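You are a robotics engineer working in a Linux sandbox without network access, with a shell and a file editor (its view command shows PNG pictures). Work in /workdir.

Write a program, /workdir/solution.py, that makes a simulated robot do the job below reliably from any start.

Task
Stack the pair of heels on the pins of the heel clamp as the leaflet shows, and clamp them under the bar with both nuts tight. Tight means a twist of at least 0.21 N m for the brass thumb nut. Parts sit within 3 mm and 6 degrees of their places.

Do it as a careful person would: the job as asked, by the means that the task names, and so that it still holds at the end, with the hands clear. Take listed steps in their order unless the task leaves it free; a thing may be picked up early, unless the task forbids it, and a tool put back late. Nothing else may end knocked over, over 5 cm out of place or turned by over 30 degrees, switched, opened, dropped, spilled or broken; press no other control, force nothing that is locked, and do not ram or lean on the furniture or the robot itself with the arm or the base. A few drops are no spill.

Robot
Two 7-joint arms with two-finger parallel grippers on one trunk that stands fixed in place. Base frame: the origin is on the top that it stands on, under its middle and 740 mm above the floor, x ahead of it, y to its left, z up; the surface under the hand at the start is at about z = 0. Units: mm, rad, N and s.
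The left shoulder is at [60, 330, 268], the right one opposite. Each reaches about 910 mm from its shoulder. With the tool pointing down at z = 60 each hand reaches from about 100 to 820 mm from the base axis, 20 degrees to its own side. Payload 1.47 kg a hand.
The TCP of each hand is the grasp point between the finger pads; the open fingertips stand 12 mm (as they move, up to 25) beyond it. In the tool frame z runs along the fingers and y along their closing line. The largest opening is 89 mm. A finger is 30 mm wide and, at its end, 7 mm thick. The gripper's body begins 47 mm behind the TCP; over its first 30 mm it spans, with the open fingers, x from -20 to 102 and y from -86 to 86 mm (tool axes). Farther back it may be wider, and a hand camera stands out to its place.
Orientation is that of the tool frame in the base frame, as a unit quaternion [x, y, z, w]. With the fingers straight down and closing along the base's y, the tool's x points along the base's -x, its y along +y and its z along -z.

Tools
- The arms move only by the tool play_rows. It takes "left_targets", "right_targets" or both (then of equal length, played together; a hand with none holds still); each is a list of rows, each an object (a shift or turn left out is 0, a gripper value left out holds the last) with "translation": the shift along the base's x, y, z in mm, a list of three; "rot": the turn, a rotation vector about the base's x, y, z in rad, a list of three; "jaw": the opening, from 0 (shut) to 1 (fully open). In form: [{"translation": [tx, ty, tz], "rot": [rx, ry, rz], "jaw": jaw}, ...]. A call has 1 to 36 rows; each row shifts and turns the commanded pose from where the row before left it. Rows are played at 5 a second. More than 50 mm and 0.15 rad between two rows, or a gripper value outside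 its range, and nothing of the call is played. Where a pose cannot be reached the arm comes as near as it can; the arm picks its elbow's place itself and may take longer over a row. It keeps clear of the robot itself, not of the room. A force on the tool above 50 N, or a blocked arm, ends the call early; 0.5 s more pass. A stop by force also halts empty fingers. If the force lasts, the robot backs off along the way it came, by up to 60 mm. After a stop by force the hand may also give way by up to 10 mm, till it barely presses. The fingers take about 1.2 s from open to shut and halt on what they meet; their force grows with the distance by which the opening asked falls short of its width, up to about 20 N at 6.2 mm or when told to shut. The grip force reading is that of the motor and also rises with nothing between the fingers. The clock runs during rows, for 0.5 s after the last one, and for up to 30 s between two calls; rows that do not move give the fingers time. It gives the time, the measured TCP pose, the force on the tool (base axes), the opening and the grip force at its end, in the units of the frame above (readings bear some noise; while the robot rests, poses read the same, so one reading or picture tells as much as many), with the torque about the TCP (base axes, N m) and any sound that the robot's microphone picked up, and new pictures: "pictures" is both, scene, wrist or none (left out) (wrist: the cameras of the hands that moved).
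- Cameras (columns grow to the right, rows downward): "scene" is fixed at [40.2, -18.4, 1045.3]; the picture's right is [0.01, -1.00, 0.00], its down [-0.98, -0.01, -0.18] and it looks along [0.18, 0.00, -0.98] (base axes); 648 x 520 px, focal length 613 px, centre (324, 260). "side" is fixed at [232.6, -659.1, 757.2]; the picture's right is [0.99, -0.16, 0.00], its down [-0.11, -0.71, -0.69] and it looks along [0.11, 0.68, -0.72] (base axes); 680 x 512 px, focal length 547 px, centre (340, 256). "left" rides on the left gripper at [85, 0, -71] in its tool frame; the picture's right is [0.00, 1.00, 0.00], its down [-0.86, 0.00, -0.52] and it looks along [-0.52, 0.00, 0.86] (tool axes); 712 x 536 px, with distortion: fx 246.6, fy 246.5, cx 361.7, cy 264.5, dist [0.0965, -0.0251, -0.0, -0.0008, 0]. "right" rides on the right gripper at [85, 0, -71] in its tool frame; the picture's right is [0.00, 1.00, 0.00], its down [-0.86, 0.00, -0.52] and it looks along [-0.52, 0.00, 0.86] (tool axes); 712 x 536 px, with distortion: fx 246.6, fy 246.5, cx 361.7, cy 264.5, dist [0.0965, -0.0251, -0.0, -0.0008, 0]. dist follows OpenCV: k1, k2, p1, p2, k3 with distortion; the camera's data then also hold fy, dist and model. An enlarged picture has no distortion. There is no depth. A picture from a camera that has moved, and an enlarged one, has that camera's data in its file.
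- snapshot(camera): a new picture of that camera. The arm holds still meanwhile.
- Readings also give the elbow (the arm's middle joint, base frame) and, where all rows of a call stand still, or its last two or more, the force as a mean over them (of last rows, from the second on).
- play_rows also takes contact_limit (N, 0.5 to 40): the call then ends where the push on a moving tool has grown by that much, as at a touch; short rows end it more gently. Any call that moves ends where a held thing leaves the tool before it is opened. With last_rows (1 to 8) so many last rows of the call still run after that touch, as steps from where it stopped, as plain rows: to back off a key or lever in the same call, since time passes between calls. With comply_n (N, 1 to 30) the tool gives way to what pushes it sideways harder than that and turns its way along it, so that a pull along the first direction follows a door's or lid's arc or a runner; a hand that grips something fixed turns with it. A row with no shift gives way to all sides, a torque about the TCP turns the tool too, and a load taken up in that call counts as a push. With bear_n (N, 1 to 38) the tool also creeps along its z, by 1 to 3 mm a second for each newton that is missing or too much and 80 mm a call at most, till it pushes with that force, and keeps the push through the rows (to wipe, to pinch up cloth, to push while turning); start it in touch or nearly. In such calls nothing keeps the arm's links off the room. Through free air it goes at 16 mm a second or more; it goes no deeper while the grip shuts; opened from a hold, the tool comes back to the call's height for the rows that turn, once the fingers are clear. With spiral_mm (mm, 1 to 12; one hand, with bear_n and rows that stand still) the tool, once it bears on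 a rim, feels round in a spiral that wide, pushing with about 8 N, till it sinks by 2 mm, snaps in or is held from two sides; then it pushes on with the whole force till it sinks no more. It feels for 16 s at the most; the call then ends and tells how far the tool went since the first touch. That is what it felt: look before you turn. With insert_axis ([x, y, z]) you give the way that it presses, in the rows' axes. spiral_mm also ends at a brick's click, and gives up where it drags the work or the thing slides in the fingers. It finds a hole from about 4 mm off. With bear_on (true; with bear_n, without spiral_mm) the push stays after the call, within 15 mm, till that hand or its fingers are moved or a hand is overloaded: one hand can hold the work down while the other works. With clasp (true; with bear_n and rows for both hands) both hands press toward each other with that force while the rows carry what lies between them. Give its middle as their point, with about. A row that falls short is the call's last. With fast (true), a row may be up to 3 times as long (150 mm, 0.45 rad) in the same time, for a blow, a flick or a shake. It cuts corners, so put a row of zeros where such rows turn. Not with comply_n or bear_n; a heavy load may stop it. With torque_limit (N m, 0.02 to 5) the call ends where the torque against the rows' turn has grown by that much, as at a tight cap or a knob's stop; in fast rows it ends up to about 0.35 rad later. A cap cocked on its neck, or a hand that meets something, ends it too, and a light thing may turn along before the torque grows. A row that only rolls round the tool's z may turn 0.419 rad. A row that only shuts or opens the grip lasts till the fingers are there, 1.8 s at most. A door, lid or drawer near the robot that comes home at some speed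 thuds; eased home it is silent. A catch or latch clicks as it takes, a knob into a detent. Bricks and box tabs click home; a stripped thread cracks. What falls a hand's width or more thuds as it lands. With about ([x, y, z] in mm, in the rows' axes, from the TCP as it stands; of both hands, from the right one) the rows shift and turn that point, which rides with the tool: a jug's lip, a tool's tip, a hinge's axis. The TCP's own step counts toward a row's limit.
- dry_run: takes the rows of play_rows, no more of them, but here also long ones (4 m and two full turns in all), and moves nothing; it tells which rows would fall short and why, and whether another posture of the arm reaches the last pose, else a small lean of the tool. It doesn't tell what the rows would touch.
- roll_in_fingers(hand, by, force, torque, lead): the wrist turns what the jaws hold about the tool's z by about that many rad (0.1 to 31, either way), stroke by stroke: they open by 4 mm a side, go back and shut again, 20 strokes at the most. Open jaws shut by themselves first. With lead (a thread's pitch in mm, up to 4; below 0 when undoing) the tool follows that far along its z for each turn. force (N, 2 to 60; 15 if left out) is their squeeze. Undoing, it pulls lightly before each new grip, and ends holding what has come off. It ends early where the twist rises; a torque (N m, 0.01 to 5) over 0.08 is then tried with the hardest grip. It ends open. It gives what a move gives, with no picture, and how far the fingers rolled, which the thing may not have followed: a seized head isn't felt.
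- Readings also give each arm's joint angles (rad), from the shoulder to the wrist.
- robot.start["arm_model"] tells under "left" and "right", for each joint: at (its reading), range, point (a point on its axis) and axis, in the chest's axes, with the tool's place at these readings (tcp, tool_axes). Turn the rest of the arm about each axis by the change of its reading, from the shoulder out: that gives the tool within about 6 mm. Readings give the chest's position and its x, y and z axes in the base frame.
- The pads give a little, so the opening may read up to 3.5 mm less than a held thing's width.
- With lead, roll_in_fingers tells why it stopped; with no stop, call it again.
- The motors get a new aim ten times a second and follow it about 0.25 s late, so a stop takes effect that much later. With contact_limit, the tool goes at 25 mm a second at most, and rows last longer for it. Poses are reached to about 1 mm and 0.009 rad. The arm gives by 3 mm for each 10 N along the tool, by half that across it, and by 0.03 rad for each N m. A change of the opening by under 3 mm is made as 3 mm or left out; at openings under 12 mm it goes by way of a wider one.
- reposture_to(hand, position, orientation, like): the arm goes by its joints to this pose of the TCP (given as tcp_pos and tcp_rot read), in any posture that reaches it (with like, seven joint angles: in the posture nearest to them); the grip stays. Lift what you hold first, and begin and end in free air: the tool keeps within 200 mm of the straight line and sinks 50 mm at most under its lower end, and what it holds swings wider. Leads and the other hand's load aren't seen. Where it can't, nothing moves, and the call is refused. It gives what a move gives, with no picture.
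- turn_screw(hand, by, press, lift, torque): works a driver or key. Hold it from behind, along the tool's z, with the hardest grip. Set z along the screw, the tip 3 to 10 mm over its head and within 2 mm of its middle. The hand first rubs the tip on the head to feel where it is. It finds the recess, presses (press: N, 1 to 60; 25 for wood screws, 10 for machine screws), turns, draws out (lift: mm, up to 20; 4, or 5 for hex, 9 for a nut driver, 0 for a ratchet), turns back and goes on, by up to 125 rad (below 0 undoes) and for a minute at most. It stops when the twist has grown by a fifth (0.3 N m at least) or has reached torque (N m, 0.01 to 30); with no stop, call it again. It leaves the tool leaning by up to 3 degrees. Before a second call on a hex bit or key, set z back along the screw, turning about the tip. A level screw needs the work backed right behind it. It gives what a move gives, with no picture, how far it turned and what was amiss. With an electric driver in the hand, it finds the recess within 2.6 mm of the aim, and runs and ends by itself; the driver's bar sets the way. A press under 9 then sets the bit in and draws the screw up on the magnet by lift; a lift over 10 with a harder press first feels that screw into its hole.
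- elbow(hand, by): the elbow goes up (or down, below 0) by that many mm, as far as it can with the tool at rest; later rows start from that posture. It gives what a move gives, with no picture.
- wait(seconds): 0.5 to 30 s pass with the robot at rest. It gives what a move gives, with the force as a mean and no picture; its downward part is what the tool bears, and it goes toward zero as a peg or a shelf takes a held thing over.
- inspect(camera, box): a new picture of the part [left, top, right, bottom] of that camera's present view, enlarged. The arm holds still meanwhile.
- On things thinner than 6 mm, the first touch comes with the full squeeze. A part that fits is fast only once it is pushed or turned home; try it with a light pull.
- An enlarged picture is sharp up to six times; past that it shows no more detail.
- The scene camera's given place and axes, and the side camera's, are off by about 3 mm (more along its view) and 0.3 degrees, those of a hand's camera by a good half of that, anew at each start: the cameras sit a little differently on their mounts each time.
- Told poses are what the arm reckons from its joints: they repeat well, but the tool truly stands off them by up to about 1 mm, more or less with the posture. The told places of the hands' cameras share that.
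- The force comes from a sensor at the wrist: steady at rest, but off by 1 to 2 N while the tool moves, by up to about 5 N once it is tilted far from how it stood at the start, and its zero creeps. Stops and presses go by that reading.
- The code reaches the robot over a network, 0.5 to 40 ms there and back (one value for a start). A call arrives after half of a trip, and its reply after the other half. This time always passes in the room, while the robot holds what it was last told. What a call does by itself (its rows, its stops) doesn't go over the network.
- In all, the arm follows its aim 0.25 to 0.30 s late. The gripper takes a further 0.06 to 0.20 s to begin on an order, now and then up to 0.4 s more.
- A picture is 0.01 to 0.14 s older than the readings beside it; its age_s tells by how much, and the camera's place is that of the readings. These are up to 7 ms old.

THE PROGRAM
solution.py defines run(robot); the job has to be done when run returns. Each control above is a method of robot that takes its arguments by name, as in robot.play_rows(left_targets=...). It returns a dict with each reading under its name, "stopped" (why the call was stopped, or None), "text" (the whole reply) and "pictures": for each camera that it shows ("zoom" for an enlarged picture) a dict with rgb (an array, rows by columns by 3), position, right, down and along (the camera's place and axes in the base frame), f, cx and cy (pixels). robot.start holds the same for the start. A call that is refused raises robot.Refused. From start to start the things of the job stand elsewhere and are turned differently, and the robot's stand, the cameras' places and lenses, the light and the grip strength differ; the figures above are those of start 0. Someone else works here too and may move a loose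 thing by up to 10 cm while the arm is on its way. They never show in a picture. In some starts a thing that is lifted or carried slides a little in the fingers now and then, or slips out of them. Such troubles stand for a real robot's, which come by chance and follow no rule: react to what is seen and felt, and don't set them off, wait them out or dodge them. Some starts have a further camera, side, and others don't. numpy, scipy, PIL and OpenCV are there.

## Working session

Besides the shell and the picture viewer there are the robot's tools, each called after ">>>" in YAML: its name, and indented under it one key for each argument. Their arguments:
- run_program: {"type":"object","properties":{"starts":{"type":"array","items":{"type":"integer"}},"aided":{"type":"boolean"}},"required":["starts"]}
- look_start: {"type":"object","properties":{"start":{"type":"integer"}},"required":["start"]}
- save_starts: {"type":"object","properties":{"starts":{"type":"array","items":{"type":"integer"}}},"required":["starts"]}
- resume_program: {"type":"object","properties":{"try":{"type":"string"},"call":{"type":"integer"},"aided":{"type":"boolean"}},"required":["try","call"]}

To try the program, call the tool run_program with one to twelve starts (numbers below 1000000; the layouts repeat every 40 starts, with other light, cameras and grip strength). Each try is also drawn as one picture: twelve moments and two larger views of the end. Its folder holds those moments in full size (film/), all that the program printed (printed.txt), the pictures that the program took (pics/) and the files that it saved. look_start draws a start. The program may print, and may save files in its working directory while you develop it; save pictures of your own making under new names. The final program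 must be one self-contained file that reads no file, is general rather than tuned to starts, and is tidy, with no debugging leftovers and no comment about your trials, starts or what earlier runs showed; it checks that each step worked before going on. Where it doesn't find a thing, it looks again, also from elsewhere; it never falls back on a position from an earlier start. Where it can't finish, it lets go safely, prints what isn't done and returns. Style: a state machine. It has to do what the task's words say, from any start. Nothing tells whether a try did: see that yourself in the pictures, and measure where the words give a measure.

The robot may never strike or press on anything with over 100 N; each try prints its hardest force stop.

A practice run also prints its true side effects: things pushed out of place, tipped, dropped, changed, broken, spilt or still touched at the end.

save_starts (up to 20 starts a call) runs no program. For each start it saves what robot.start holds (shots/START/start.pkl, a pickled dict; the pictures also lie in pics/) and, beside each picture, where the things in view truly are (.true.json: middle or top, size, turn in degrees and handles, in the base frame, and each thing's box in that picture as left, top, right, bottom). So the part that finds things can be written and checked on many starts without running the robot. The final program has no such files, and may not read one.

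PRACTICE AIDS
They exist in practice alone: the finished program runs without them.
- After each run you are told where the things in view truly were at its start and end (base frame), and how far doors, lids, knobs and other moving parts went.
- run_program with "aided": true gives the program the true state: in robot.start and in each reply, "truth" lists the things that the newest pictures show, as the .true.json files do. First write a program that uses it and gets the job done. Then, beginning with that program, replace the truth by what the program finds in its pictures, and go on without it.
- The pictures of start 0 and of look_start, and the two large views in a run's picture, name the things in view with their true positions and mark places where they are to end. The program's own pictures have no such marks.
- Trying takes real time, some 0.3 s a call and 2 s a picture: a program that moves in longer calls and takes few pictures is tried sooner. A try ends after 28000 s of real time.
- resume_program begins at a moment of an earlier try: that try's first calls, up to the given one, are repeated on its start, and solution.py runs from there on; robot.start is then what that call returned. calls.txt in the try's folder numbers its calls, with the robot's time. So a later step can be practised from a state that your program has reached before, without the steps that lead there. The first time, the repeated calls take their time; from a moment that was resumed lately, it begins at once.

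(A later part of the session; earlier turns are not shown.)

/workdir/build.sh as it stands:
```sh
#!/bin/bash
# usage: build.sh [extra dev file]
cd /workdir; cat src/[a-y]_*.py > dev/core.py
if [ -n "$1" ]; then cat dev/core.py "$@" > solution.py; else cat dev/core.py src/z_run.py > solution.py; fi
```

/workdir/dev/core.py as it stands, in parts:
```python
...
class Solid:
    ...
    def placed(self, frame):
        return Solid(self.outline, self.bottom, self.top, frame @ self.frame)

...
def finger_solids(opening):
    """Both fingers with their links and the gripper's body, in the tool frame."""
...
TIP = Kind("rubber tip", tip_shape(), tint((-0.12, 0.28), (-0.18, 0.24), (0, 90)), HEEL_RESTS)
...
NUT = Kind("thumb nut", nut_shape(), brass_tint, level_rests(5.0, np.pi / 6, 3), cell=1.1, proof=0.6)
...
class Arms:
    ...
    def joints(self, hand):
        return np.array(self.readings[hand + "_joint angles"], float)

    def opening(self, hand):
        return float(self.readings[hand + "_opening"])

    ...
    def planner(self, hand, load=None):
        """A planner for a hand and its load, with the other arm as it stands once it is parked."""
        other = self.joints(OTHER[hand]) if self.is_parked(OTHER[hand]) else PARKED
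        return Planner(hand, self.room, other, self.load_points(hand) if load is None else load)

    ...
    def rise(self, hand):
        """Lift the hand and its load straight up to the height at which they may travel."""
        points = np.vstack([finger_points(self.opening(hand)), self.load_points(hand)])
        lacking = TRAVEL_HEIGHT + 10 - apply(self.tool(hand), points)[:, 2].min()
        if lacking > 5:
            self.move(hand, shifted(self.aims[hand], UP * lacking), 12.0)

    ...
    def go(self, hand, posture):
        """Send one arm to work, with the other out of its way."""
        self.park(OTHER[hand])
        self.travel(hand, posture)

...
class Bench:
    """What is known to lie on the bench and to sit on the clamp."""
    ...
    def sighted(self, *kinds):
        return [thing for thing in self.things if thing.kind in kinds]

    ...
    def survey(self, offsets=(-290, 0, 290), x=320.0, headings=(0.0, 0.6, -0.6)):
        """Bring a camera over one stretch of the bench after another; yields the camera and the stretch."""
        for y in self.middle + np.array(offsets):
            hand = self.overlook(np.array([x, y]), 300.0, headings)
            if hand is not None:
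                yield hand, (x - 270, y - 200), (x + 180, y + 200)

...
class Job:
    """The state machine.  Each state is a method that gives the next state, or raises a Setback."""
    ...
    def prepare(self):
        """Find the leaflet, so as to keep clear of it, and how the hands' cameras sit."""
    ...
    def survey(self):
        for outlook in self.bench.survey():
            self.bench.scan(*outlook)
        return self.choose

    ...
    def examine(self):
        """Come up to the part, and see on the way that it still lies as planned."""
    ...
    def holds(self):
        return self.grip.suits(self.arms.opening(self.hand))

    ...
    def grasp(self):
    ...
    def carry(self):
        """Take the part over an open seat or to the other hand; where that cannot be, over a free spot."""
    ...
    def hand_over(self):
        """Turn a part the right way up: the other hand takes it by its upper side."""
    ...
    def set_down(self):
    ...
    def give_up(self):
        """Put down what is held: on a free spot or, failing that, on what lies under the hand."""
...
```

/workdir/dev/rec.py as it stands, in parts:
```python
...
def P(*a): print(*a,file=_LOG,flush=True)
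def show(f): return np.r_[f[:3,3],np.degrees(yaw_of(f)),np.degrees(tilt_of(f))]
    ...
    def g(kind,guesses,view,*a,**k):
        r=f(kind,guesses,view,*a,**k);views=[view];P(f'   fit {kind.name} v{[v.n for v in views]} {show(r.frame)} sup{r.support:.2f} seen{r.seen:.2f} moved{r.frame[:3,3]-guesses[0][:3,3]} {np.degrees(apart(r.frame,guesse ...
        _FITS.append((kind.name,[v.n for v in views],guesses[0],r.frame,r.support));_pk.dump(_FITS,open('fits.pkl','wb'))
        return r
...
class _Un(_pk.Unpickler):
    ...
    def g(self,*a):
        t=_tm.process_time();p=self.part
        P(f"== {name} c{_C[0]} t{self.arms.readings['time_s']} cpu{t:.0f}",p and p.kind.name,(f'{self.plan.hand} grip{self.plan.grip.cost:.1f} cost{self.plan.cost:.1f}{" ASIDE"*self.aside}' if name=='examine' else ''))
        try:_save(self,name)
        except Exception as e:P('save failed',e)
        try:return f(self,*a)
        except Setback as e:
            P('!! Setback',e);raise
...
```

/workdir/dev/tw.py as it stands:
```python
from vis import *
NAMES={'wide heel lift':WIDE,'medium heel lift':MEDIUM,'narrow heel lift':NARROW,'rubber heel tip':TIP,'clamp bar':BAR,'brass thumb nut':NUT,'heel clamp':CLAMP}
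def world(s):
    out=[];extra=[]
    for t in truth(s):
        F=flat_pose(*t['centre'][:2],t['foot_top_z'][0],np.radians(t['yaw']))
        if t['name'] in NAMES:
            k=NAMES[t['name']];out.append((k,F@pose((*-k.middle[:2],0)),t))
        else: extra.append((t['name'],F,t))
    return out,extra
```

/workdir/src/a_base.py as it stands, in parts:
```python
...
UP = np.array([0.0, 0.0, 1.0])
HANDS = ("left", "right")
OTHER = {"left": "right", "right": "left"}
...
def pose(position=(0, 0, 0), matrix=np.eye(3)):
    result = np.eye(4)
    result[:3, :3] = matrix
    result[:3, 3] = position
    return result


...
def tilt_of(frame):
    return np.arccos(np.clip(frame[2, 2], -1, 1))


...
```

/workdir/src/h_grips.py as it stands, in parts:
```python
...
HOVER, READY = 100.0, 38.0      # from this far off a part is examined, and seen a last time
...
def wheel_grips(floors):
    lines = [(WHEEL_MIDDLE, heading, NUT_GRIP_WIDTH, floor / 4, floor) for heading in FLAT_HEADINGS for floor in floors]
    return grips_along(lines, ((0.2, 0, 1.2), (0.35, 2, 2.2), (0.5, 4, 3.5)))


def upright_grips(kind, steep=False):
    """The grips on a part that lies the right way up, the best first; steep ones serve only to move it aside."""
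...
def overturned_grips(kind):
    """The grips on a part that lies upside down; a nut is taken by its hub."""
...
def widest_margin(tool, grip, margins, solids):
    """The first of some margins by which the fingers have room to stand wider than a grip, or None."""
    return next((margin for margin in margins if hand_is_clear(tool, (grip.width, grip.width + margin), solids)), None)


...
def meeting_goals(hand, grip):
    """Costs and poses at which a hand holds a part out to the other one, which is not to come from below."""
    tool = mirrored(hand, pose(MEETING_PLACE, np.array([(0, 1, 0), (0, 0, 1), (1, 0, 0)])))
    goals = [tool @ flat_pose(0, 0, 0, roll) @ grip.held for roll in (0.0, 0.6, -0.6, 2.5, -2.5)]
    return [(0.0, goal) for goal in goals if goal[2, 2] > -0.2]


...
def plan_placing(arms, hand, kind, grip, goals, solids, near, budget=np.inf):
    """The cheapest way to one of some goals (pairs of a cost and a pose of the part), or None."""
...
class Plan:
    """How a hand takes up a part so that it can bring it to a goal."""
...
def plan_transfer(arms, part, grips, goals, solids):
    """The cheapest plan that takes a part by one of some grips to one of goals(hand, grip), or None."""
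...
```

```bash
cd /workdir && cat > dev/p_flip2.py <<'EOF'


def _taking2(arms,hand,part):
    giver = OTHER[hand]
    solids = [solid.placed(arms.tool(giver)) for solid in finger_solids(arms.opening(giver))]
    for grip in overturned_grips(part.kind):
        tool = grip.tool(part.frame)
        margin = widest_margin(tool, grip, (14,), solids)
        run = margin and arms.planner(hand).run([tool @ pose(-HOVER * UP), tool])
        if run:
            return Plan(hand, grip, grip.width + margin, run, grip.cost + run.cost)
_taking=plan_taking
def overturn(job,kind):
    global plan_taking
    arms,bench=job.arms,job.bench
    for attempt in range(3):
        plans=[(plan_transfer(arms,p,[g for g in (wheel_grips((7.,)) if kind is NUT else upright_grips(kind)) if g.cost<2],meeting_goals,bench.solids(p)),p) for p in bench.sighted(kind) if tilt_of(p.frame)<.4]
        job.plan,job.part=min([x for x in plans if x[0]],key=lambda x:x[0].cost)
        job.aside=False
        try:
            job.examine();job.grasp();break
        except Setback: arms.rise(job.hand)
    pl=plan_placing(arms,job.hand,kind,job.grip,meeting_goals(job.hand,job.grip),bench.solids(),arms.joints(job.hand))
    arms.go(job.hand,pl.run.first)
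    plan_taking=_taking2
    try: job.hand_over()
    finally: plan_taking=_taking
    job.aside=True;job.carry()
    for _ in range(3):
        if job.set_down()==job.check: break
        job.carry()
    P('OVERTURNED',kind.name,show(job.part.frame))
    print('prelude: overturned',kind.name,show(job.part.frame))
def run(robot):
    job=Job(robot);job.prepare();job.survey()
    for kind in (TIP,NUT):
        try:
            overturn(job,kind)
        except Exception as e:
            P(_tb.format_exc());print('prelude failed',kind.name,repr(e)[:200])
            if job.grip is not None and job.holds():
                try: job.give_up()
                except Exception: P(_tb.format_exc())
            job.grip=None;job.arms.loads={}
            for h in HANDS: job.arms.rise(h)
    P('PRELUDE DONE');print('prelude done')
    middle=job.bench.middle
    job.bench=Bench(job.arms);job.bench.middle=middle
    job.part=job.plan=job.grip=job.placing=job.sought=None;job.aside=False;job.setbacks=0
    job.run(job.survey)
EOF
cat src/h_grips.py
```

```text
# --------------------------------------------------------------------------- grips

TIP_GAP = 1.5           # the fingertips stay this far above what a part lies on
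RELEASE = 8.0           # the fingers open by this much to let go
MOST_TILT = 0.45        # a part that leans more has to be set upright first
MEETING_PLACE = (290.0, -21.0, 195.0)       # where the right hand holds a part out to the left one
HOVER, READY = 100.0, 38.0      # from this far off a part is examined, and seen a last time
NUT_GRIP_WIDTH = 2 * WHEEL_RADIUS * np.cos(np.pi / 12)
FLAT_HEADINGS = (np.arange(12) + 0.5) * np.pi / 6       # with these the fingers lie flat on two teeth each
WHEEL_MIDDLE = np.array([0.0, 0.0, (HUB_HEIGHT + NUT_HEIGHT) / 2])
BODY_POINTS = np.vstack([box_points((-36, -55, -120), (36, 55, -46)), box_points((-70, -20, -118), (-60, 20, -78)),
                         box_points((70, -22, -95), (110, 22, -60))])


@dataclass
class Grip:
    held: np.ndarray    # the part's pose in the tool frame
    width: float
    cost: float

    @property
    def from_below(self):
        """Whether the hand holds the part by its lower side."""
        return self.held[2, 2] > 0.6

    def tool(self, frame):
        """The tool's pose with the part at a pose."""
        return frame @ inverse(self.held)

    def suits(self, opening):
        """Whether shut fingers that read this opening have the part between them."""
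        return -6 < opening - self.width < 4


def grip_at(middle, heading, lean, slide, width, cost, floor):
    """A grip about a point of a part, as deep as it may be without going below a floor."""
    tool = pointing_down(middle, heading, lean) @ pose((slide, 0, 0))
    height = apply(tool, finger_points(width))[:, 2].min() - floor
    return Grip(inverse(tool @ pose((0, 0, (TIP_GAP - height) / tool[2, 2]))), width, cost)


def grips_along(lines, stances):
    """The grips on some lines (middle, heading, width, cost, floor), straight and in stances (lean, slide, cost) to either side."""
    stances = [(0, 0, 0.0)] + [(way * lean, way * slide, cost) for way in (1, -1) for lean, slide, cost in stances]
    grips = [grip_at(middle, heading, lean, slide, width, cost + more, floor)
             for middle, heading, width, cost, floor in lines for lean, slide, more in stances]
    return sorted(grips, key=lambda grip: grip.cost)


def wheel_grips(floors):
    lines = [(WHEEL_MIDDLE, heading, NUT_GRIP_WIDTH, floor / 4, floor) for heading in FLAT_HEADINGS for floor in floors]
    return grips_along(lines, ((0.2, 0, 1.2), (0.35, 2, 2.2), (0.5, 4, 3.5)))


def upright_grips(kind, steep=False):
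    """The grips on a part that lies the right way up, the best first; steep ones serve only to move it aside."""
    if kind is NUT:
        return wheel_grips((0.0, HUB_HEIGHT + 1))
    if kind is BAR:
        offsets = [(8, 0.0), (25, 1.5), (-15, 2.0)]
        offsets += steep * [(way * offset, cost) for offset, cost in ((55, 3.0), (80, 4.0), (105, 5.0)) for way in (1, -1)]
        lines = [((side * offset, 0, BAR_HEIGHT / 2), heading, BAR_WIDTH, cost, 0.0)
                 for heading, side in ((0, 1), (np.pi, -1)) for offset, cost in offsets]
        return grips_along(lines, ((0.17, 0, 1.5), (0.35, 0, 3.0)))
    length, width = (kind.high - kind.low)[1::-1]
    lines = [((0, kind.middle[1], LAYER / 2), heading, length, 0.0, 0.0) for heading in (0, np.pi)]
    lines += [((0, -2, LAYER / 2), heading, width, 0.7, 0.0) for heading in (np.pi / 2, -np.pi / 2)]
    stances = [(0, 7, 0.9), (0.17, 5, 1.5), (0.35, 7, 3.0), (0.5, 9, 4.5)]
    return grips_along(lines, stances + steep * [(0.65, 10, 5.0), (0.8, 10, 6.0)])


def overturned_grips(kind):
    """The grips on a part that lies upside down; a nut is taken by its hub."""
    if kind is NUT:
        floor = NUT_HEIGHT - HUB_HEIGHT - 0.5
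        lines = [(UP * (NUT_HEIGHT - HUB_HEIGHT / 2), heading, 2 * HUB_RADIUS, 0.0, floor) for heading in FLAT_HEADINGS]
        grips = grips_along(lines, ((0.2, 7, 1.5), (0.35, 8, 3.0), (0.5, 9, 4.5)))
    else:
        grips = upright_grips(kind, steep=True)
    return [replace(grip, held=overturned(grip.held, kind.middle[2])) for grip in grips]


def righting_grips(frame):
    """The grips across the wheel of a nut that has fallen over."""
    middle, heading = apply(frame, WHEEL_MIDDLE), np.arctan2(frame[1, 2], frame[0, 2])
    depth, grips = 6.0 - tip_depth(NUT_GRIP_WIDTH), []
    for turn, lean, slide in itertools.product((0, np.pi), (0.0, 0.2, 0.35, 0.5, 0.65, -0.2), (0, 5, -5)):
        tool = pointing_down(middle, heading + turn, lean if turn else -lean) @ pose((slide, 0, depth))
        for roll in (0.0, 0.22, -0.22):
            held = inverse(turned(tool, frame[:3, 2] * roll, middle)) @ frame
            grips.append(Grip(held, NUT_GRIP_WIDTH, abs(lean) + abs(slide) / 10 + 4 * abs(roll)))
    return grips


def hand_is_clear(tool, openings, solids):
    """Whether the gripper has room at a pose, at each opening and on its last stretch there."""
    fingers = np.vstack([finger_points(opening) for opening in openings])
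    fingers = apply(tool, np.vstack([fingers, fingers - 12 * UP]))
    body = apply(tool, BODY_POINTS)
    return (fingers[:, 2].min() > -0.5 and body[:, 2].min() > 15
            and all(solid.gap(fingers, 2.5).min() > -0.5 and solid.gap(body).min() > 8 for solid in solids))


def widest_margin(tool, grip, margins, solids):
    """The first of some margins by which the fingers have room to stand wider than a grip, or None."""
    return next((margin for margin in margins if hand_is_clear(tool, (grip.width, grip.width + margin), solids)), None)


def carrying_pose(kind, grip, tool):
    """The pose straight above a tool pose at which the hand and its part clear everything on the bench."""
    points = apply(tool, np.vstack([finger_points(grip.width), kind.points(grip.held)]))
    return shifted(tool, UP * max(TRAVEL_HEIGHT + 12 - points[:, 2].min(), 20.0))


def approach(tool):
    """The poses from which a hand examines a part on its way to a grip: the first one at the travelling height."""
    hover = tool @ pose(-HOVER * UP)
    return [shifted(hover, UP * max(TRAVEL_HEIGHT + 4 - apply(hover, TIP_POINTS)[:, 2].min(), 0)), tool @ pose(-READY * UP)]


def departure(kind, grip, tool):
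    """The poses by which a hand leaves with a part: up off what it lies on, then back along the fingers."""
    lifted = shifted(tool, UP * 10)
    return [lifted, lifted @ pose(UP * (carrying_pose(kind, grip, tool) - lifted)[2, 3] / tool[2, 2])]


def meeting_goals(hand, grip):
    """Costs and poses at which a hand holds a part out to the other one, which is not to come from below."""
    tool = mirrored(hand, pose(MEETING_PLACE, np.array([(0, 1, 0), (0, 0, 1), (1, 0, 0)])))
    goals = [tool @ flat_pose(0, 0, 0, roll) @ grip.held for roll in (0.0, 0.6, -0.6, 2.5, -2.5)]
    return [(0.0, goal) for goal in goals if goal[2, 2] > -0.2]


def resting_goals(part, grip, spots):
    """Costs and poses for setting a part down on one of some spots (cost, place, turn).

    A nut rights itself from a small tilt; from a greater one it sinks onto its hub and its wheel."""
    goals = []
    level = grip.tool(levelled(part.frame, part.middle, grip.from_below))
    lean = np.arccos(np.clip(-level[2, 2], -1, 1))
    for (cost, spot, turn), tilt in itertools.product(spots, (0.0, 0.2, 0.35, 0.5, 0.85, 1.05)):
        if tilt == 0 or (part.kind is NUT and tilt < lean and not grip.from_below):
            tool = turned(level, unit(np.cross(UP, level[:3, 2])) * tilt, part.middle)
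            tool = turned(tool, UP * turn, part.middle)
            frame = tool @ grip.held
            lowest = part.kind.shape.corners(frame)[:, 2].min()
            drop = max(lowest + 1 - apply(tool, finger_points(grip.width))[:, 2].min(), 0.0)
            foot = np.r_[apply(frame, part.kind.middle)[:2], lowest - drop]
            goals.append((cost + 6 * tilt + drop / 2, shifted(frame, spot - foot)))
    return sorted(goals, key=lambda goal: goal[0])


@dataclass
class Placing:
    """How a hand brings a part that it holds down to a goal."""
    goal: np.ndarray
    opening: float
    run: Run
    cost: float


def plan_placing(arms, hand, kind, grip, goals, solids, near, budget=np.inf):
    """The cheapest way to one of some goals (pairs of a cost and a pose of the part), or None."""
    planner, best = arms.planner(hand, kind.points(grip.held)), None
    for cost, goal in goals:
        tool = grip.tool(goal)
        margin = widest_margin(tool, grip, (RELEASE, 4.0), solids) if cost + 0.4 < budget else None
        if margin is not None:
            cost += (RELEASE - margin) / 8
            run = planner.run([carrying_pose(kind, grip, tool), tool], near)
            if run is not None and cost + run.cost < budget:
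                best, budget = Placing(goal, grip.width + margin, run, cost + run.cost), min(cost + run.cost, cost + 1.2)
    return best


@dataclass
class Plan:
    """How a hand takes up a part so that it can bring it to a goal."""
    hand: str
    grip: Grip
    opening: float
    run: Run
    cost: float


def plan_transfer(arms, part, grips, goals, solids):
    """The cheapest plan that takes a part by one of some grips to one of goals(hand, grip), or None."""
    best = None
    for grip, hand in itertools.product(sorted(grips, key=lambda grip: grip.cost), HANDS):
        cost = grip.cost + (0.0 if arms.is_parked(OTHER[hand]) else 0.6)
        budget = np.inf if best is None else best.cost
        if cost + 0.9 > budget or any(by == hand and is_near(grip.held, held, 2.0, 0.08) for by, held in part.failed_grips):
            continue
        tool = grip.tool(part.frame)
        margin = widest_margin(tool, grip, (14, 10, 7), solids)
        if margin is None:
            continue
        run = arms.planner(hand).run([*approach(tool), tool, *departure(part.kind, grip, tool)],
                                     None if arms.is_parked(hand) else arms.joints(hand))
        if run is None:
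            continue
        cost += run.cost + (14 - margin) / 6
        placing = plan_placing(arms, hand, part.kind, grip, goals(hand, grip), solids, run.last, budget - cost)
        if placing is not None and arms.has_route(hand, run.first):
            best = Plan(hand, grip, grip.width + margin, run, cost + placing.cost)
    return best


def plan_taking(arms, hand, part):
    """A plan by which a hand takes a part out of the other one's fingers, or None."""
    giver = OTHER[hand]
    solids = [solid.placed(arms.tool(giver)) for solid in finger_solids(arms.opening(giver))]
    for grip in wheel_grips((HUB_HEIGHT + 1,)) if part.kind is NUT else upright_grips(part.kind):
        tool = grip.tool(part.frame)
        margin = widest_margin(tool, grip, (14,), solids)
        run = margin and arms.planner(hand).run([tool @ pose(-HOVER * UP), tool])
        if run:
            return Plan(hand, grip, grip.width + margin, run, grip.cost + run.cost)
    return None


@dataclass
class Stroke:
    """How a hand turns a nut: clockwise from a yaw through an angle, beginning in a posture above it."""
    hand: str
    grip: Grip
    yaw: float
    angle: float
    posture: np.ndarray
    cost: float

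    def tool(self, nut, height=0.0):
        """The tool's pose at the stroke's beginning, with the nut at a pose."""
        return self.grip.tool(flat_pose(*nut[:3, 3] + UP * height, self.yaw))


def plan_stroke(arms, hand, seat):
    """The best stroke of a hand for a nut on its way down to a seat, or None."""
    planner, best = arms.planner(hand), None
    angles = np.arange(19) * np.pi / 12
    lengths = np.arange(3, len(angles), 3)      # whole eighths of a turn
    for grip in wheel_grips((1.5,)):
        if abs(wrap(np.arctan2(*grip.held[0, 1::-1]) - angles[1])) > 0.1:
            continue
        if best is not None and best.cost < grip.cost + 1.5:
            break
        for yaw in np.arange(12) * np.pi / 6:
            tools = [grip.tool(flat_pose(*seat[:3, 3], yaw - angle)) for angle in angles]
            costs, ways, gaps = planner.runs([shifted(tools[0], UP * 60), shifted(tools[0], UP * 30)] + tools)
            totals = grip.cost + costs[:, None] + crowding(gaps[:, 2 + lengths] - 2) + 4 / angles[lengths]
            if totals.size and totals.min() < (99 if best is None else best.cost):
                way, length = np.unravel_index(totals.argmin(), totals.shape)
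                best = Stroke(hand, grip, yaw, angles[lengths[length]], ways[way, 0], totals.min())
    return best
```

```bash
cd /workdir && cat src/f_arms.py; cat dev/t8.py
```

```text
# --------------------------------------------------------------------------- the robot

class Setback(Exception):
    """A step did not go as it should have."""


# Upper arm upright, forearm raised, and the shoulder's bulge turned to the back.
PARKED = np.array([1.2, 0.0, -1.25, 1.3, 0.0, 2.35, 0.0])


def pointing_down(position, heading=0.0, lean=0.0):
    """A tool pose with the camera toward a heading, leaning about the fingers' closing line."""
    return pose(position, rotation(UP * heading) @ np.diag([1.0, -1.0, -1.0]) @ rotation((0, lean, 0)))


class Arms:
    """The robot's controls and cameras in terms of poses."""

    def __init__(self, robot):
        self.robot = robot
        self.readings = dict(robot.start)
        self.room = Room()
        self.room.take_in(np.vstack(arm_capsules("left", self.joints("left"))), 60.0)
        self.loads = {}         # by hand: the kind of part that it holds, and that part's pose in the tool frame
        self.aims = {hand: self.tool(hand) for hand in HANDS}
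        self.lenses = {camera: View(picture, inverse(self.mount(camera)) @ camera_pose(picture))
                       for camera, picture in robot.start["pictures"].items()}      # each in the frame of its mount

    def call(self, control, **arguments):
        try:
            reply = getattr(self.robot, control)(**arguments)
        except self.robot.Refused as refusal:
            raise Setback(f"{control} was refused: {refusal}") from refusal
        self.readings.update(reply)
        return reply

    def tool(self, hand):
        return pose(self.readings[hand + "_tcp_pos"], Rotation.from_quat(self.readings[hand + "_tcp_rot"]).as_matrix())

    def mount(self, camera):
        return self.tool(camera) if camera in HANDS else np.eye(4)

    def joints(self, hand):
        return np.array(self.readings[hand + "_joint angles"], float)

    def opening(self, hand):
        return float(self.readings[hand + "_opening"])

    def force(self, hand):
        return np.array(self.readings[hand + "_wrist_force"], float)

    def twist(self, hand):
        """The torque about the upright axis; above 0 where something resists a clockwise turn."""
        return float(self.readings[hand + "_torque"][2])

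    def rows(self, hand, poses, opening=None):
        rows = [{"translation": (two[:3, 3] - one[:3, 3]).tolist(), "rot": rotation_vector(two @ inverse(one)).tolist()}
                for one, two in zip([self.aims[hand]] + poses, poses)]
        return rows if opening is None else [dict(row, jaw=float(np.clip(opening / FULL_OPENING, 0, 1))) for row in rows]

    def reaches(self, hand, poses):
        """Whether the robot itself finds that it can run straight through poses."""
        return "short" not in self.call("dry_run", **{hand + "_targets": self.rows(hand, poses)})["text"]

    def play(self, hand, poses, opening=None, **limits):
        """Run the tool through poses, one a row.  Gives why it stopped early, or None."""
        for first in range(0, len(poses), 36):
            batch = poses[first:first + 36]
            stopped = self.call("play_rows", **{hand + "_targets": self.rows(hand, batch, opening)}, **limits)["stopped"]
            strayed = not is_near(self.tool(hand), batch[-1], 5.0, 0.06)
            self.aims[hand] = self.tool(hand) if stopped or strayed else batch[-1]
            if stopped or strayed:
                return stopped or "out of reach"
        return None

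    def move(self, hand, target, step=25.0, opening=None):
        """Go straight through free air."""
        stopped = self.play(hand, between(self.aims[hand], target, step, 0.12), opening)
        if stopped:
            raise Setback(f"the {hand} hand did not get where it should ({stopped})")

    def feel(self, hand, target, limit=5.0, step=2.5):
        """Go straight and slowly till a touch.  Gives how far from the target the hand has ended."""
        self.play(hand, between(self.aims[hand], target, step, 0.03), contact_limit=limit)
        return apart(self.tool(hand), target)[0]

    def grip(self, hand, opening):
        self.play(hand, [self.aims[hand]], opening)

    def settle(self, hand):
        """Reckon from where a free hand is, if that is not where it was sent."""
        if not is_near(self.tool(hand), self.aims[hand], 1.5, 0.03):
            self.aims[hand] = self.tool(hand)

    def load_points(self, hand):
        return self.loads[hand][0].points(self.loads[hand][1]) if hand in self.loads else np.zeros((0, 3))

    def load_solids(self):
        return [solid for hand, (kind, held) in self.loads.items()
                for solid in kind.shape.placed_solids(self.tool(hand) @ held)]

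    def planner(self, hand, load=None):
        """A planner for a hand and its load, with the other arm as it stands once it is parked."""
        other = self.joints(OTHER[hand]) if self.is_parked(OTHER[hand]) else PARKED
        return Planner(hand, self.room, other, self.load_points(hand) if load is None else load)

    def can_move(self, hand, target):
        """Whether the arm can take the tool straight to a pose, clear of the robot and the room."""
        planner, joints = self.planner(hand), self.joints(hand)[None]
        for step in between(self.aims[hand], target):
            joints, reached = follow(hand, joints, step)
            if not (reached & in_range(joints) & (planner.clearance(joints) >= LEAST_GAP))[0]:
                return False
        return self.reaches(hand, [target])

    def has_route(self, hand, posture):
        return self.planner(hand).route(self.joints(hand), posture) is not None

    def is_parked(self, hand):
        """With the upper arm upright, the robot shares out the turn between joints 1 and 3 as it likes."""
        return is_near(self.tool(hand), tool_pose(hand, PARKED), 20.0, 0.1)

    def rise(self, hand):
        """Lift the hand and its load straight up to the height at which they may travel."""
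        points = np.vstack([finger_points(self.opening(hand)), self.load_points(hand)])
        lacking = TRAVEL_HEIGHT + 10 - apply(self.tool(hand), points)[:, 2].min()
        if lacking > 5:
            self.move(hand, shifted(self.aims[hand], UP * lacking), 12.0)

    def withdraw(self, hand):
        """Draw a hand back along its fingers."""
        self.move(hand, self.aims[hand] @ pose(-100 * UP), 12.0)

    def travel(self, hand, goal):
        """Take an arm to a posture by a clear route."""
        self.rise(hand)
        planner = Planner(hand, self.room, self.joints(OTHER[hand]), self.load_points(hand))
        route = planner.route(self.joints(hand), goal)
        if route is None:
            raise Setback(f"there is no clear way for the {hand} arm")
        for posture in route:
            for leg in planner.legs(self.joints(hand), posture):
                self.swing(hand, leg)

    def swing(self, hand, goal, halvings=3):
        """Go straight in joint space; a way that the robot refuses is tried in halves."""
        tool = tool_pose(hand, goal)
        try:
            reply = self.call("reposture_to", hand=hand, position=tool[:3, 3].tolist(), like=goal.tolist(),
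                              orientation=Rotation.from_matrix(tool[:3, :3]).as_quat().tolist())
        except Setback:
            if not halvings:
                self.room.refused[hand].append(goal)
                raise
            self.swing(hand, (self.joints(hand) + goal) / 2, halvings - 1)
            self.swing(hand, goal, halvings - 1)
            return
        self.aims[hand] = self.tool(hand)
        if reply["stopped"] or apart(self.tool(hand), tool)[0] > 8:
            raise Setback(f"the {hand} arm was stopped on its way ({reply['stopped']})")

    def park(self, hand):
        if not self.is_parked(hand):
            self.travel(hand, PARKED)

    def go(self, hand, posture):
        """Send one arm to work, with the other out of its way."""
        self.park(OTHER[hand])
        self.travel(hand, posture)

    def viewed(self, camera, picture):
        """A picture just taken, with the robot and the room as what may hide things in it."""
        a, b, radii = [TRUNK_A[:-1]], [TRUNK_B[:-1]], [TRUNK_R[:-1]]
        for hand in HANDS:
            kept = CAPSULE_LINK < (5 if hand == camera else 8)
            for column, values in zip((a, b, radii), (*arm_capsules(hand, self.joints(hand)), CAPSULE_R)):
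                column.append(values[kept])
        mount, solids = self.mount(camera), list(self.room.solids)
        if camera in HANDS:
            solids += [solid.placed(mount) for solid in finger_solids(self.opening(camera))]
        capsules = [np.concatenate(column) for column in (a, b, radii)]
        return View(picture, mount @ self.lenses[camera].frame, solids, capsules)

    def look(self, camera, points):
        """An enlarged picture of some points."""
        lens = self.lenses[camera]
        places = np.clip(lens.project(apply(inverse(self.mount(camera)), points)), 0, lens.size)
        low, high = places.min(0), places.max(0)
        size = lens.size * np.clip(((high - low + 10) / lens.size).max(), 1 / 6, 1)
        corner = np.clip((low + high - size) / 2, 0, lens.size - size)
        box = [int(value) for value in (*corner, *(corner + size))]
        return self.viewed(camera, self.call("inspect", camera=camera, box=box)["pictures"]["zoom"])

    def calibrate(self, hand):
        """Find how a hand's camera sits on its mount, from where it sees the open fingertips."""
        if self.opening(hand) < FULL_OPENING - 1:
            self.grip(hand, FULL_OPENING)
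        tool = self.tool(hand)
        view = self.look(hand, apply(tool, FINGERTIPS.edges[:, 0] * 1.15))
        view.solids = []
        found = fit(FINGERTIPS, tool, view, (2.5, 2.5, 2.5, 0.002, 0.002, 0.003), 5.0)
        if found.support > 0.7:
            self.lenses[hand].frame[:3, 3] -= apply(inverse(tool), found.frame[:3, 3])
        return found.support > 0.7
from tw import *
import os
class R: Refused=Exception
def truthframe(k,F,t,boards):
    """rough true pose; tilted parts lean on the nearest board edge"""
    if not t['tilt']: return F
    if k is NUT and S0[0] in NT: return NT[S0[0]]
    mid=np.array(t['centre']);tl=np.radians(t['tilt'])
    b=min(boards,key=lambda b:norm(b.middle-mid));loc=apply(inverse(b.frame),mid)[:2];g=np.abs(loc)-b.kind.high[:2];ax=g.argmax();out=b.frame[:3,ax]*np.sign(loc[ax])
    G=turned(F,np.cross(UP,out)*tl,apply(F,k.middle));return shifted(G,UP*(0.2-k.shape.corners(G)[:,2].min())) if k is not BAR else shifted(F,UP*(8-F[2,3]))
S0=[0];NT={int(n.split(':')[0]):f for n,f in load('/workdir/dev/nutT.pkl')[0].items() if n.endswith(':14')}
def setup(s):
    S0[0]=s
    W,X=world(s);r=R();r.start=load(f'shots/{s}/start.pkl');J=Job(r);A=J.arms;B=J.bench
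    t=[t for n,F,t in X if 'leaf' in n][0];A.room.solids=[leaflet_solid(t['centre'][0]-96.5,t['centre'][1])];B.middle=t['centre'][1]
    for h in HANDS:
        q=PARKED+np.array([-1,0,1,0,0,0,0])*float(os.environ.get('SPLIT',0));T=tool_pose(h,q)
        A.readings[h+'_joint angles']=q;A.readings[h+'_tcp_pos']=T[:3,3];A.readings[h+'_tcp_rot']=Rotation.from_matrix(T[:3,:3]).as_quat()
    A.room.take_in(np.array([F[:3,3] for k,F,t in W]),200)
    boards=[Sighting(BOARDS[0 if 'lift' in n else 1],F@flat_pose(0,0,0,np.pi/2),1) for n,F,t in X if 'board' in n]
    B.things=boards+[Sighting(k,truthframe(k,F,t,boards),1) for k,F,t in W];return J
if __name__=='__main__':
  for s in (map(int,sys.argv[2:]) if len(sys.argv)>2 else range(int(sys.argv[1]),40,2)):
    J=setup(s);B=J.bench;A=J.arms;L=f'{s}';t0=time.time()
    for _ in range(16):
        kind,seats=B.next_step()
        if kind is None or not B.sighted(kind):break
        for J.aside,J.part in itertools.product((False,True),B.sighted(kind)):
            J.plan=J.plan_aside() if J.aside else J.plan_mounting()
            if J.plan:break
        p=J.plan
        if not p: L+=f' NONE({kind.name}{J.part.middle.round()})';B.things.remove(J.part);B.mounted.append((kind,seats[0]));continue
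        B.things.remove(J.part)
        pl=plan_placing(A,p.hand,kind,p.grip,resting_goals(J.part,p.grip,B.free_spots(J.part)) if J.aside else J.seat_goals(),B.solids(),p.run.last)
        L+=f' {p.hand[0]}{p.grip.cost:.1f}/{p.cost:.1f}'
        if not A.planner(p.hand).route(A.joints(p.hand),p.run.first):L+='NOROUTE1'
        if not A.planner(p.hand,kind.points(p.grip.held)).route(p.run.last,pl.run.first):L+='NOROUTE2'
        if J.aside: L+=f'ASIDE{J.part.middle[:2].round()}>{show(pl.goal).round()}';J.part.frame=levelled(pl.goal,apply(pl.goal,kind.middle));B.things.append(J.part)
        else: B.mounted.append((kind,min(seats,key=lambda seat: apart(B.clamp.frame@seat,pl.goal)[0])))
    print(L,f'({time.time()-t0:.0f}s)',flush=True)
```

```bash
cd /workdir && ./build.sh dev/rec.py dev/p_flip2.py && (timeout 560 python3 dev/t8.py 0 > /tmp/t8a.txt 2>&1 & timeout 560 python3 dev/t8.py 1 > /tmp/t8b.txt 2>&1; wait); cat /tmp/t8a.txt /tmp/t8b.txt | cut -c1-260
```

```text
0 r0.0/0.6 l0.0/1.4 r0.0/0.8 r0.7/2.0 l0.0/0.7 r0.7/3.5 l0.0/1.4 l0.0/0.8 r0.0/0.2 r0.0/0.2 l0.0/0.5 (18s)
2 l0.7/3.1 r0.0/1.2 l0.0/0.9 r0.0/0.5 l0.0/0.3 r0.0/0.5 r0.0/0.6 r0.0/1.5 r0.0/0.6 r1.2/1.4 r2.2/3.1 (47s)
4 l0.7/1.8 l0.7/2.3 l0.0/1.5 l0.7/2.2 l0.0/1.3 l0.7/1.8 r0.0/3.1 r0.7/2.9 r3.0/5.2 r0.0/1.3 r0.0/1.4 (53s)
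6 r0.0/1.4 l0.0/0.5 l0.0/1.6 l1.5/1.9 l0.0/0.7 l5.7/7.7ASIDE[174. 419.]>[ 299.  405.    8. -123.    0.] l0.0/0.8 l2.2/3.7 l0.0/0.4 l0.0/0.3 r1.2/1.6 l0.0/0.7 (22s)
8 l0.0/1.8 l0.0/0.2 l0.0/0.3 l0.0/0.2 l0.0/0.2 l0.0/0.2 r0.9/4.0 r0.0/1.6 r0.0/1.7 r0.0/0.5 r0.3/1.0ASIDE[ 343. -397.]>[ 340. -395.    1.   66.    0.] r0.0/2.0 (23s)
10 l3.7/4.7 l0.0/0.3 l0.0/0.2 l0.0/0.3 l0.0/0.1 l0.0/0.5 r0.0/2.8 r0.0/1.5 r0.0/0.6 r0.0/0.2 r0.0/0.6 (18s)
12 l0.0/1.7 r0.0/0.4 l0.0/1.0 r0.0/0.5 l0.0/0.5 r0.0/1.9 r0.7/2.4 r1.5/2.1 r0.0/0.7 r0.0/0.1 r0.0/1.3 (26s)
14 l3.7/5.9 l0.0/0.7 l0.0/0.1 l0.0/0.2 l0.0/0.2 r0.0/0.6 r1.5/2.6 l6.0/9.1ASIDE[ 160. -302.]>[ 300.    9.    8. -168.    0.] l0.0/0.1 r0.0/1.7 r0.0/0.2 r0.0/2.6 (54s)
16 l0.0/0.1 l5.7/8.2ASIDE[108. -23.]>[317.  72.   8. -97.   0.] l0.0/0.2 l0.0/0.9 l0.0/0.3 l0.0/0.3 l1.6/3.1 r1.5/4.7 r0.0/2.5 r0.0/1.4 r0.0/0.4 r0.0/2.6 (48s)
18 r0.0/0.4 l0.7/2.2 r0.0/1.1 l0.7/2.0 l0.0/0.6 r0.7/1.7 l0.0/0.8 l0.0/1.4 r0.0/0.3 l0.0/0.4 l0.0/0.6 (17s)
20 l3.7/4.6 l0.0/0.3 l0.0/0.4 r0.9/2.0 l0.0/0.7 l0.0/1.4 l0.9/2.7 l0.0/0.4 l0.0/0.2 l0.0/0.3 l0.0/0.7 (23s)
22 r0.0/0.2 l0.0/1.8 l0.0/0.1 l0.0/1.9 l0.0/0.7 r0.7/3.9 l0.0/1.5 l0.0/1.1 r0.0/0.3 l0.0/0.7 l0.0/3.9ASIDE[ 431. -228.]>[ 377. -236.   11.   44.   20.] r0.0/0.3 (27s)
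24 r0.0/1.0 l0.0/0.6 l0.0/0.2 r0.0/0.3 l0.0/0.3 r3.0/4.6 l0.7/0.9 l0.0/0.2 r0.0/0.3 l0.0/0.5 l0.0/0.8 (14s)
26 r0.0/0.4 l0.0/1.1 l0.0/0.4 l0.0/0.8 l0.0/0.7 r0.7/2.5 l0.0/0.4 l0.0/0.6 r0.0/0.3 l0.0/0.3 l0.0/0.7 (13s)
28 r0.7/1.3 l0.0/0.7 l0.0/1.0 l0.0/0.5 l0.0/0.4 l0.0/0.5 l0.9/1.2 r0.0/1.3 r1.5/2.1 r0.0/0.5 r0.0/1.4 (17s)
30 l0.7/3.1 l0.0/0.6 r0.0/0.3 l0.0/0.4 l0.0/0.2 r1.5/3.2 l0.0/1.1 l0.0/0.2 r0.0/0.4 r0.0/0.3 l0.0/0.6 (15s)
32 l1.6/3.8 l0.0/0.2 l0.0/0.7 l0.0/0.3 l0.0/0.3 r0.0/0.3 r3.7/6.5 l1.5/2.0 r0.0/0.8 r0.0/0.4 r0.0/1.6 (27s)
34 l0.0/0.8 r0.0/1.1 l0.0/0.3 r0.0/0.4 l0.0/0.4 r0.0/0.4 r0.0/2.0 r0.0/1.5 r0.0/1.1 r0.0/0.3 r2.2/3.5 (55s)
36 l0.7/2.8 r0.0/0.7 l0.0/0.5 r0.0/0.6 l0.0/0.3 l0.9/2.8 r2.2/4.8 r1.5/2.7 r0.0/0.7 r0.0/0.3 r0.0/1.3 (26s)
1 l0.7/2.0 r0.0/0.5 l0.0/1.3 l0.0/0.5 l0.0/0.3 l0.0/0.5 r0.0/2.9 r0.7/2.2 r1.5/2.1 r0.0/0.4 r0.0/1.1 (25s)
3 l0.0/0.3 l0.0/1.1 l0.0/0.8 l0.0/0.3 l0.0/0.6 l0.0/1.1 l3.0/4.2 r0.7/2.1 r0.0/0.7 r0.0/0.3 r0.0/0.6 (15s)
5 l0.0/0.3 l0.0/0.2 l0.7/1.3 l0.0/0.7 l0.0/0.4 r0.0/0.8 r0.0/1.6 r0.0/1.5 r0.0/1.6 r0.0/0.2 r2.2/3.5 (35s)
7 r0.0/0.7 l0.0/0.7 l0.0/1.3 l0.0/0.7 l0.0/0.7 r0.7/1.8 l0.0/0.6 l0.0/0.8 r5.5/7.9ASIDE[ 373. -325.]>[300. 250.   8. -44.   0.] l0.0/0.2 l0.0/0.2 r0.0/0.2 (19s)
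9 l0.0/0.4 r0.9/2.5 l0.0/1.0 r0.0/0.8 l0.0/0.3 r3.7/4.5 r4.5/5.8 r0.0/0.3 r0.0/0.5 r0.0/0.1 r0.0/7.2ASIDE[ 443. -593.]>[ 374. -578.   15.   16.   49.] r0.0/2.8 (60s)
11 r0.0/0.7 l0.0/0.3 l0.0/0.9 l0.0/0.4 l0.0/0.6 l0.0/0.4 r0.9/1.9 r6.7/9.2ASIDE[ 156. -396.]>[ 280. -439.    8.    2.    0.] r0.0/1.6 r0.0/0.6 r1.2/2.5 r0.0/1.4 (32s)
13 l0.0/0.4 l0.7/2.3 l0.0/0.8 l0.7/2.2 l0.0/0.5 l0.7/2.2 r0.0/2.1 r0.7/3.1 r0.0/1.3 r0.0/0.5 r0.0/7.1ASIDE[ 445. -600.]>[ 374. -570.   15.   27.   49.] r0.0/2.0 (49s)
15 l0.0/0.2 l0.0/0.2 l0.0/0.7 l0.0/0.2 l0.0/0.2 l0.0/0.3 r0.7/2.5 r0.0/1.9 r0.0/0.8 r0.0/0.4 r2.2/2.9 (48s)
17 r2.2/3.6 l0.0/0.3 l0.0/0.5 l0.0/0.2 l0.0/0.2 r0.7/1.7 l0.0/0.3 l0.0/0.2 r0.0/0.4 l0.0/0.2 l0.0/0.7 (15s)
19 r0.0/0.3 l0.0/0.4 l0.0/1.4 l0.0/0.4 l0.0/0.3 l0.0/0.3 r5.2/6.7 r0.0/1.1 r0.0/0.5 r0.0/0.6 r1.6/6.5ASIDE[ 401. -383.]>[ 379. -344.    4.   76.   29.] r0.0/1.3 (40s)
21 l0.0/0.9 l0.0/1.8 r0.0/1.0 l0.7/1.2 l0.0/0.6 r0.7/2.0 l0.0/0.6 l0.0/0.8 r0.0/0.4 r0.0/0.2 l0.0/0.5 (20s)
23 r0.0/0.8 l0.0/0.5 l0.0/0.8 l0.0/0.6 l0.0/0.4 r0.0/1.4 l0.0/1.7 l0.0/0.8 r0.0/0.5 r0.0/0.1 l1.6/3.3ASIDE[ 408. -156.]>[ 380. -150.    0.   94.    0.] r0.0/0.8 (36s)
25 r1.5/3.2 l0.0/0.3 l0.0/0.8 l0.0/0.3 r0.0/0.7 r0.0/1.0 r0.9/2.1 r6.7/11.5ASIDE[ 154. -409.]>[ 280. -430.    8.    3.    0.] r0.0/1.2 r0.0/0.6 r0.0/0.3 r1.2/2.0 (27s)
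27 l0.0/0.3 l0.0/0.3 l0.0/0.8 l0.0/0.2 l0.0/0.2 l0.0/2.0 r0.0/2.6 r0.0/1.5 r0.0/1.7 r0.0/0.6 r0.0/1.3 (25s)
29 l0.0/0.4 r0.0/0.3 l0.0/0.8 r0.0/0.5 l0.0/0.3 r0.0/0.5 r1.5/2.9 r1.5/2.0 r0.0/0.4 r0.0/0.2 r0.0/1.4 (23s)
31 l0.0/0.7 l0.0/1.0 l0.0/0.6 l0.0/0.7 l0.0/0.4 r0.0/0.7 l0.0/1.9 l0.0/0.8 r1.5/2.1 r0.0/0.3 r0.7/4.7ASIDE[ 323. -239.]>[ 320. -293.   11.   79.   20.] r0.0/0.5 (60s)
33 l0.0/0.8 l0.0/0.5 l0.0/1.0 l0.0/0.7 l0.0/0.5 l0.0/0.7 r0.7/3.7 l1.5/2.2 r0.0/1.5 r0.0/0.3 r1.2/2.0 (29s)
```

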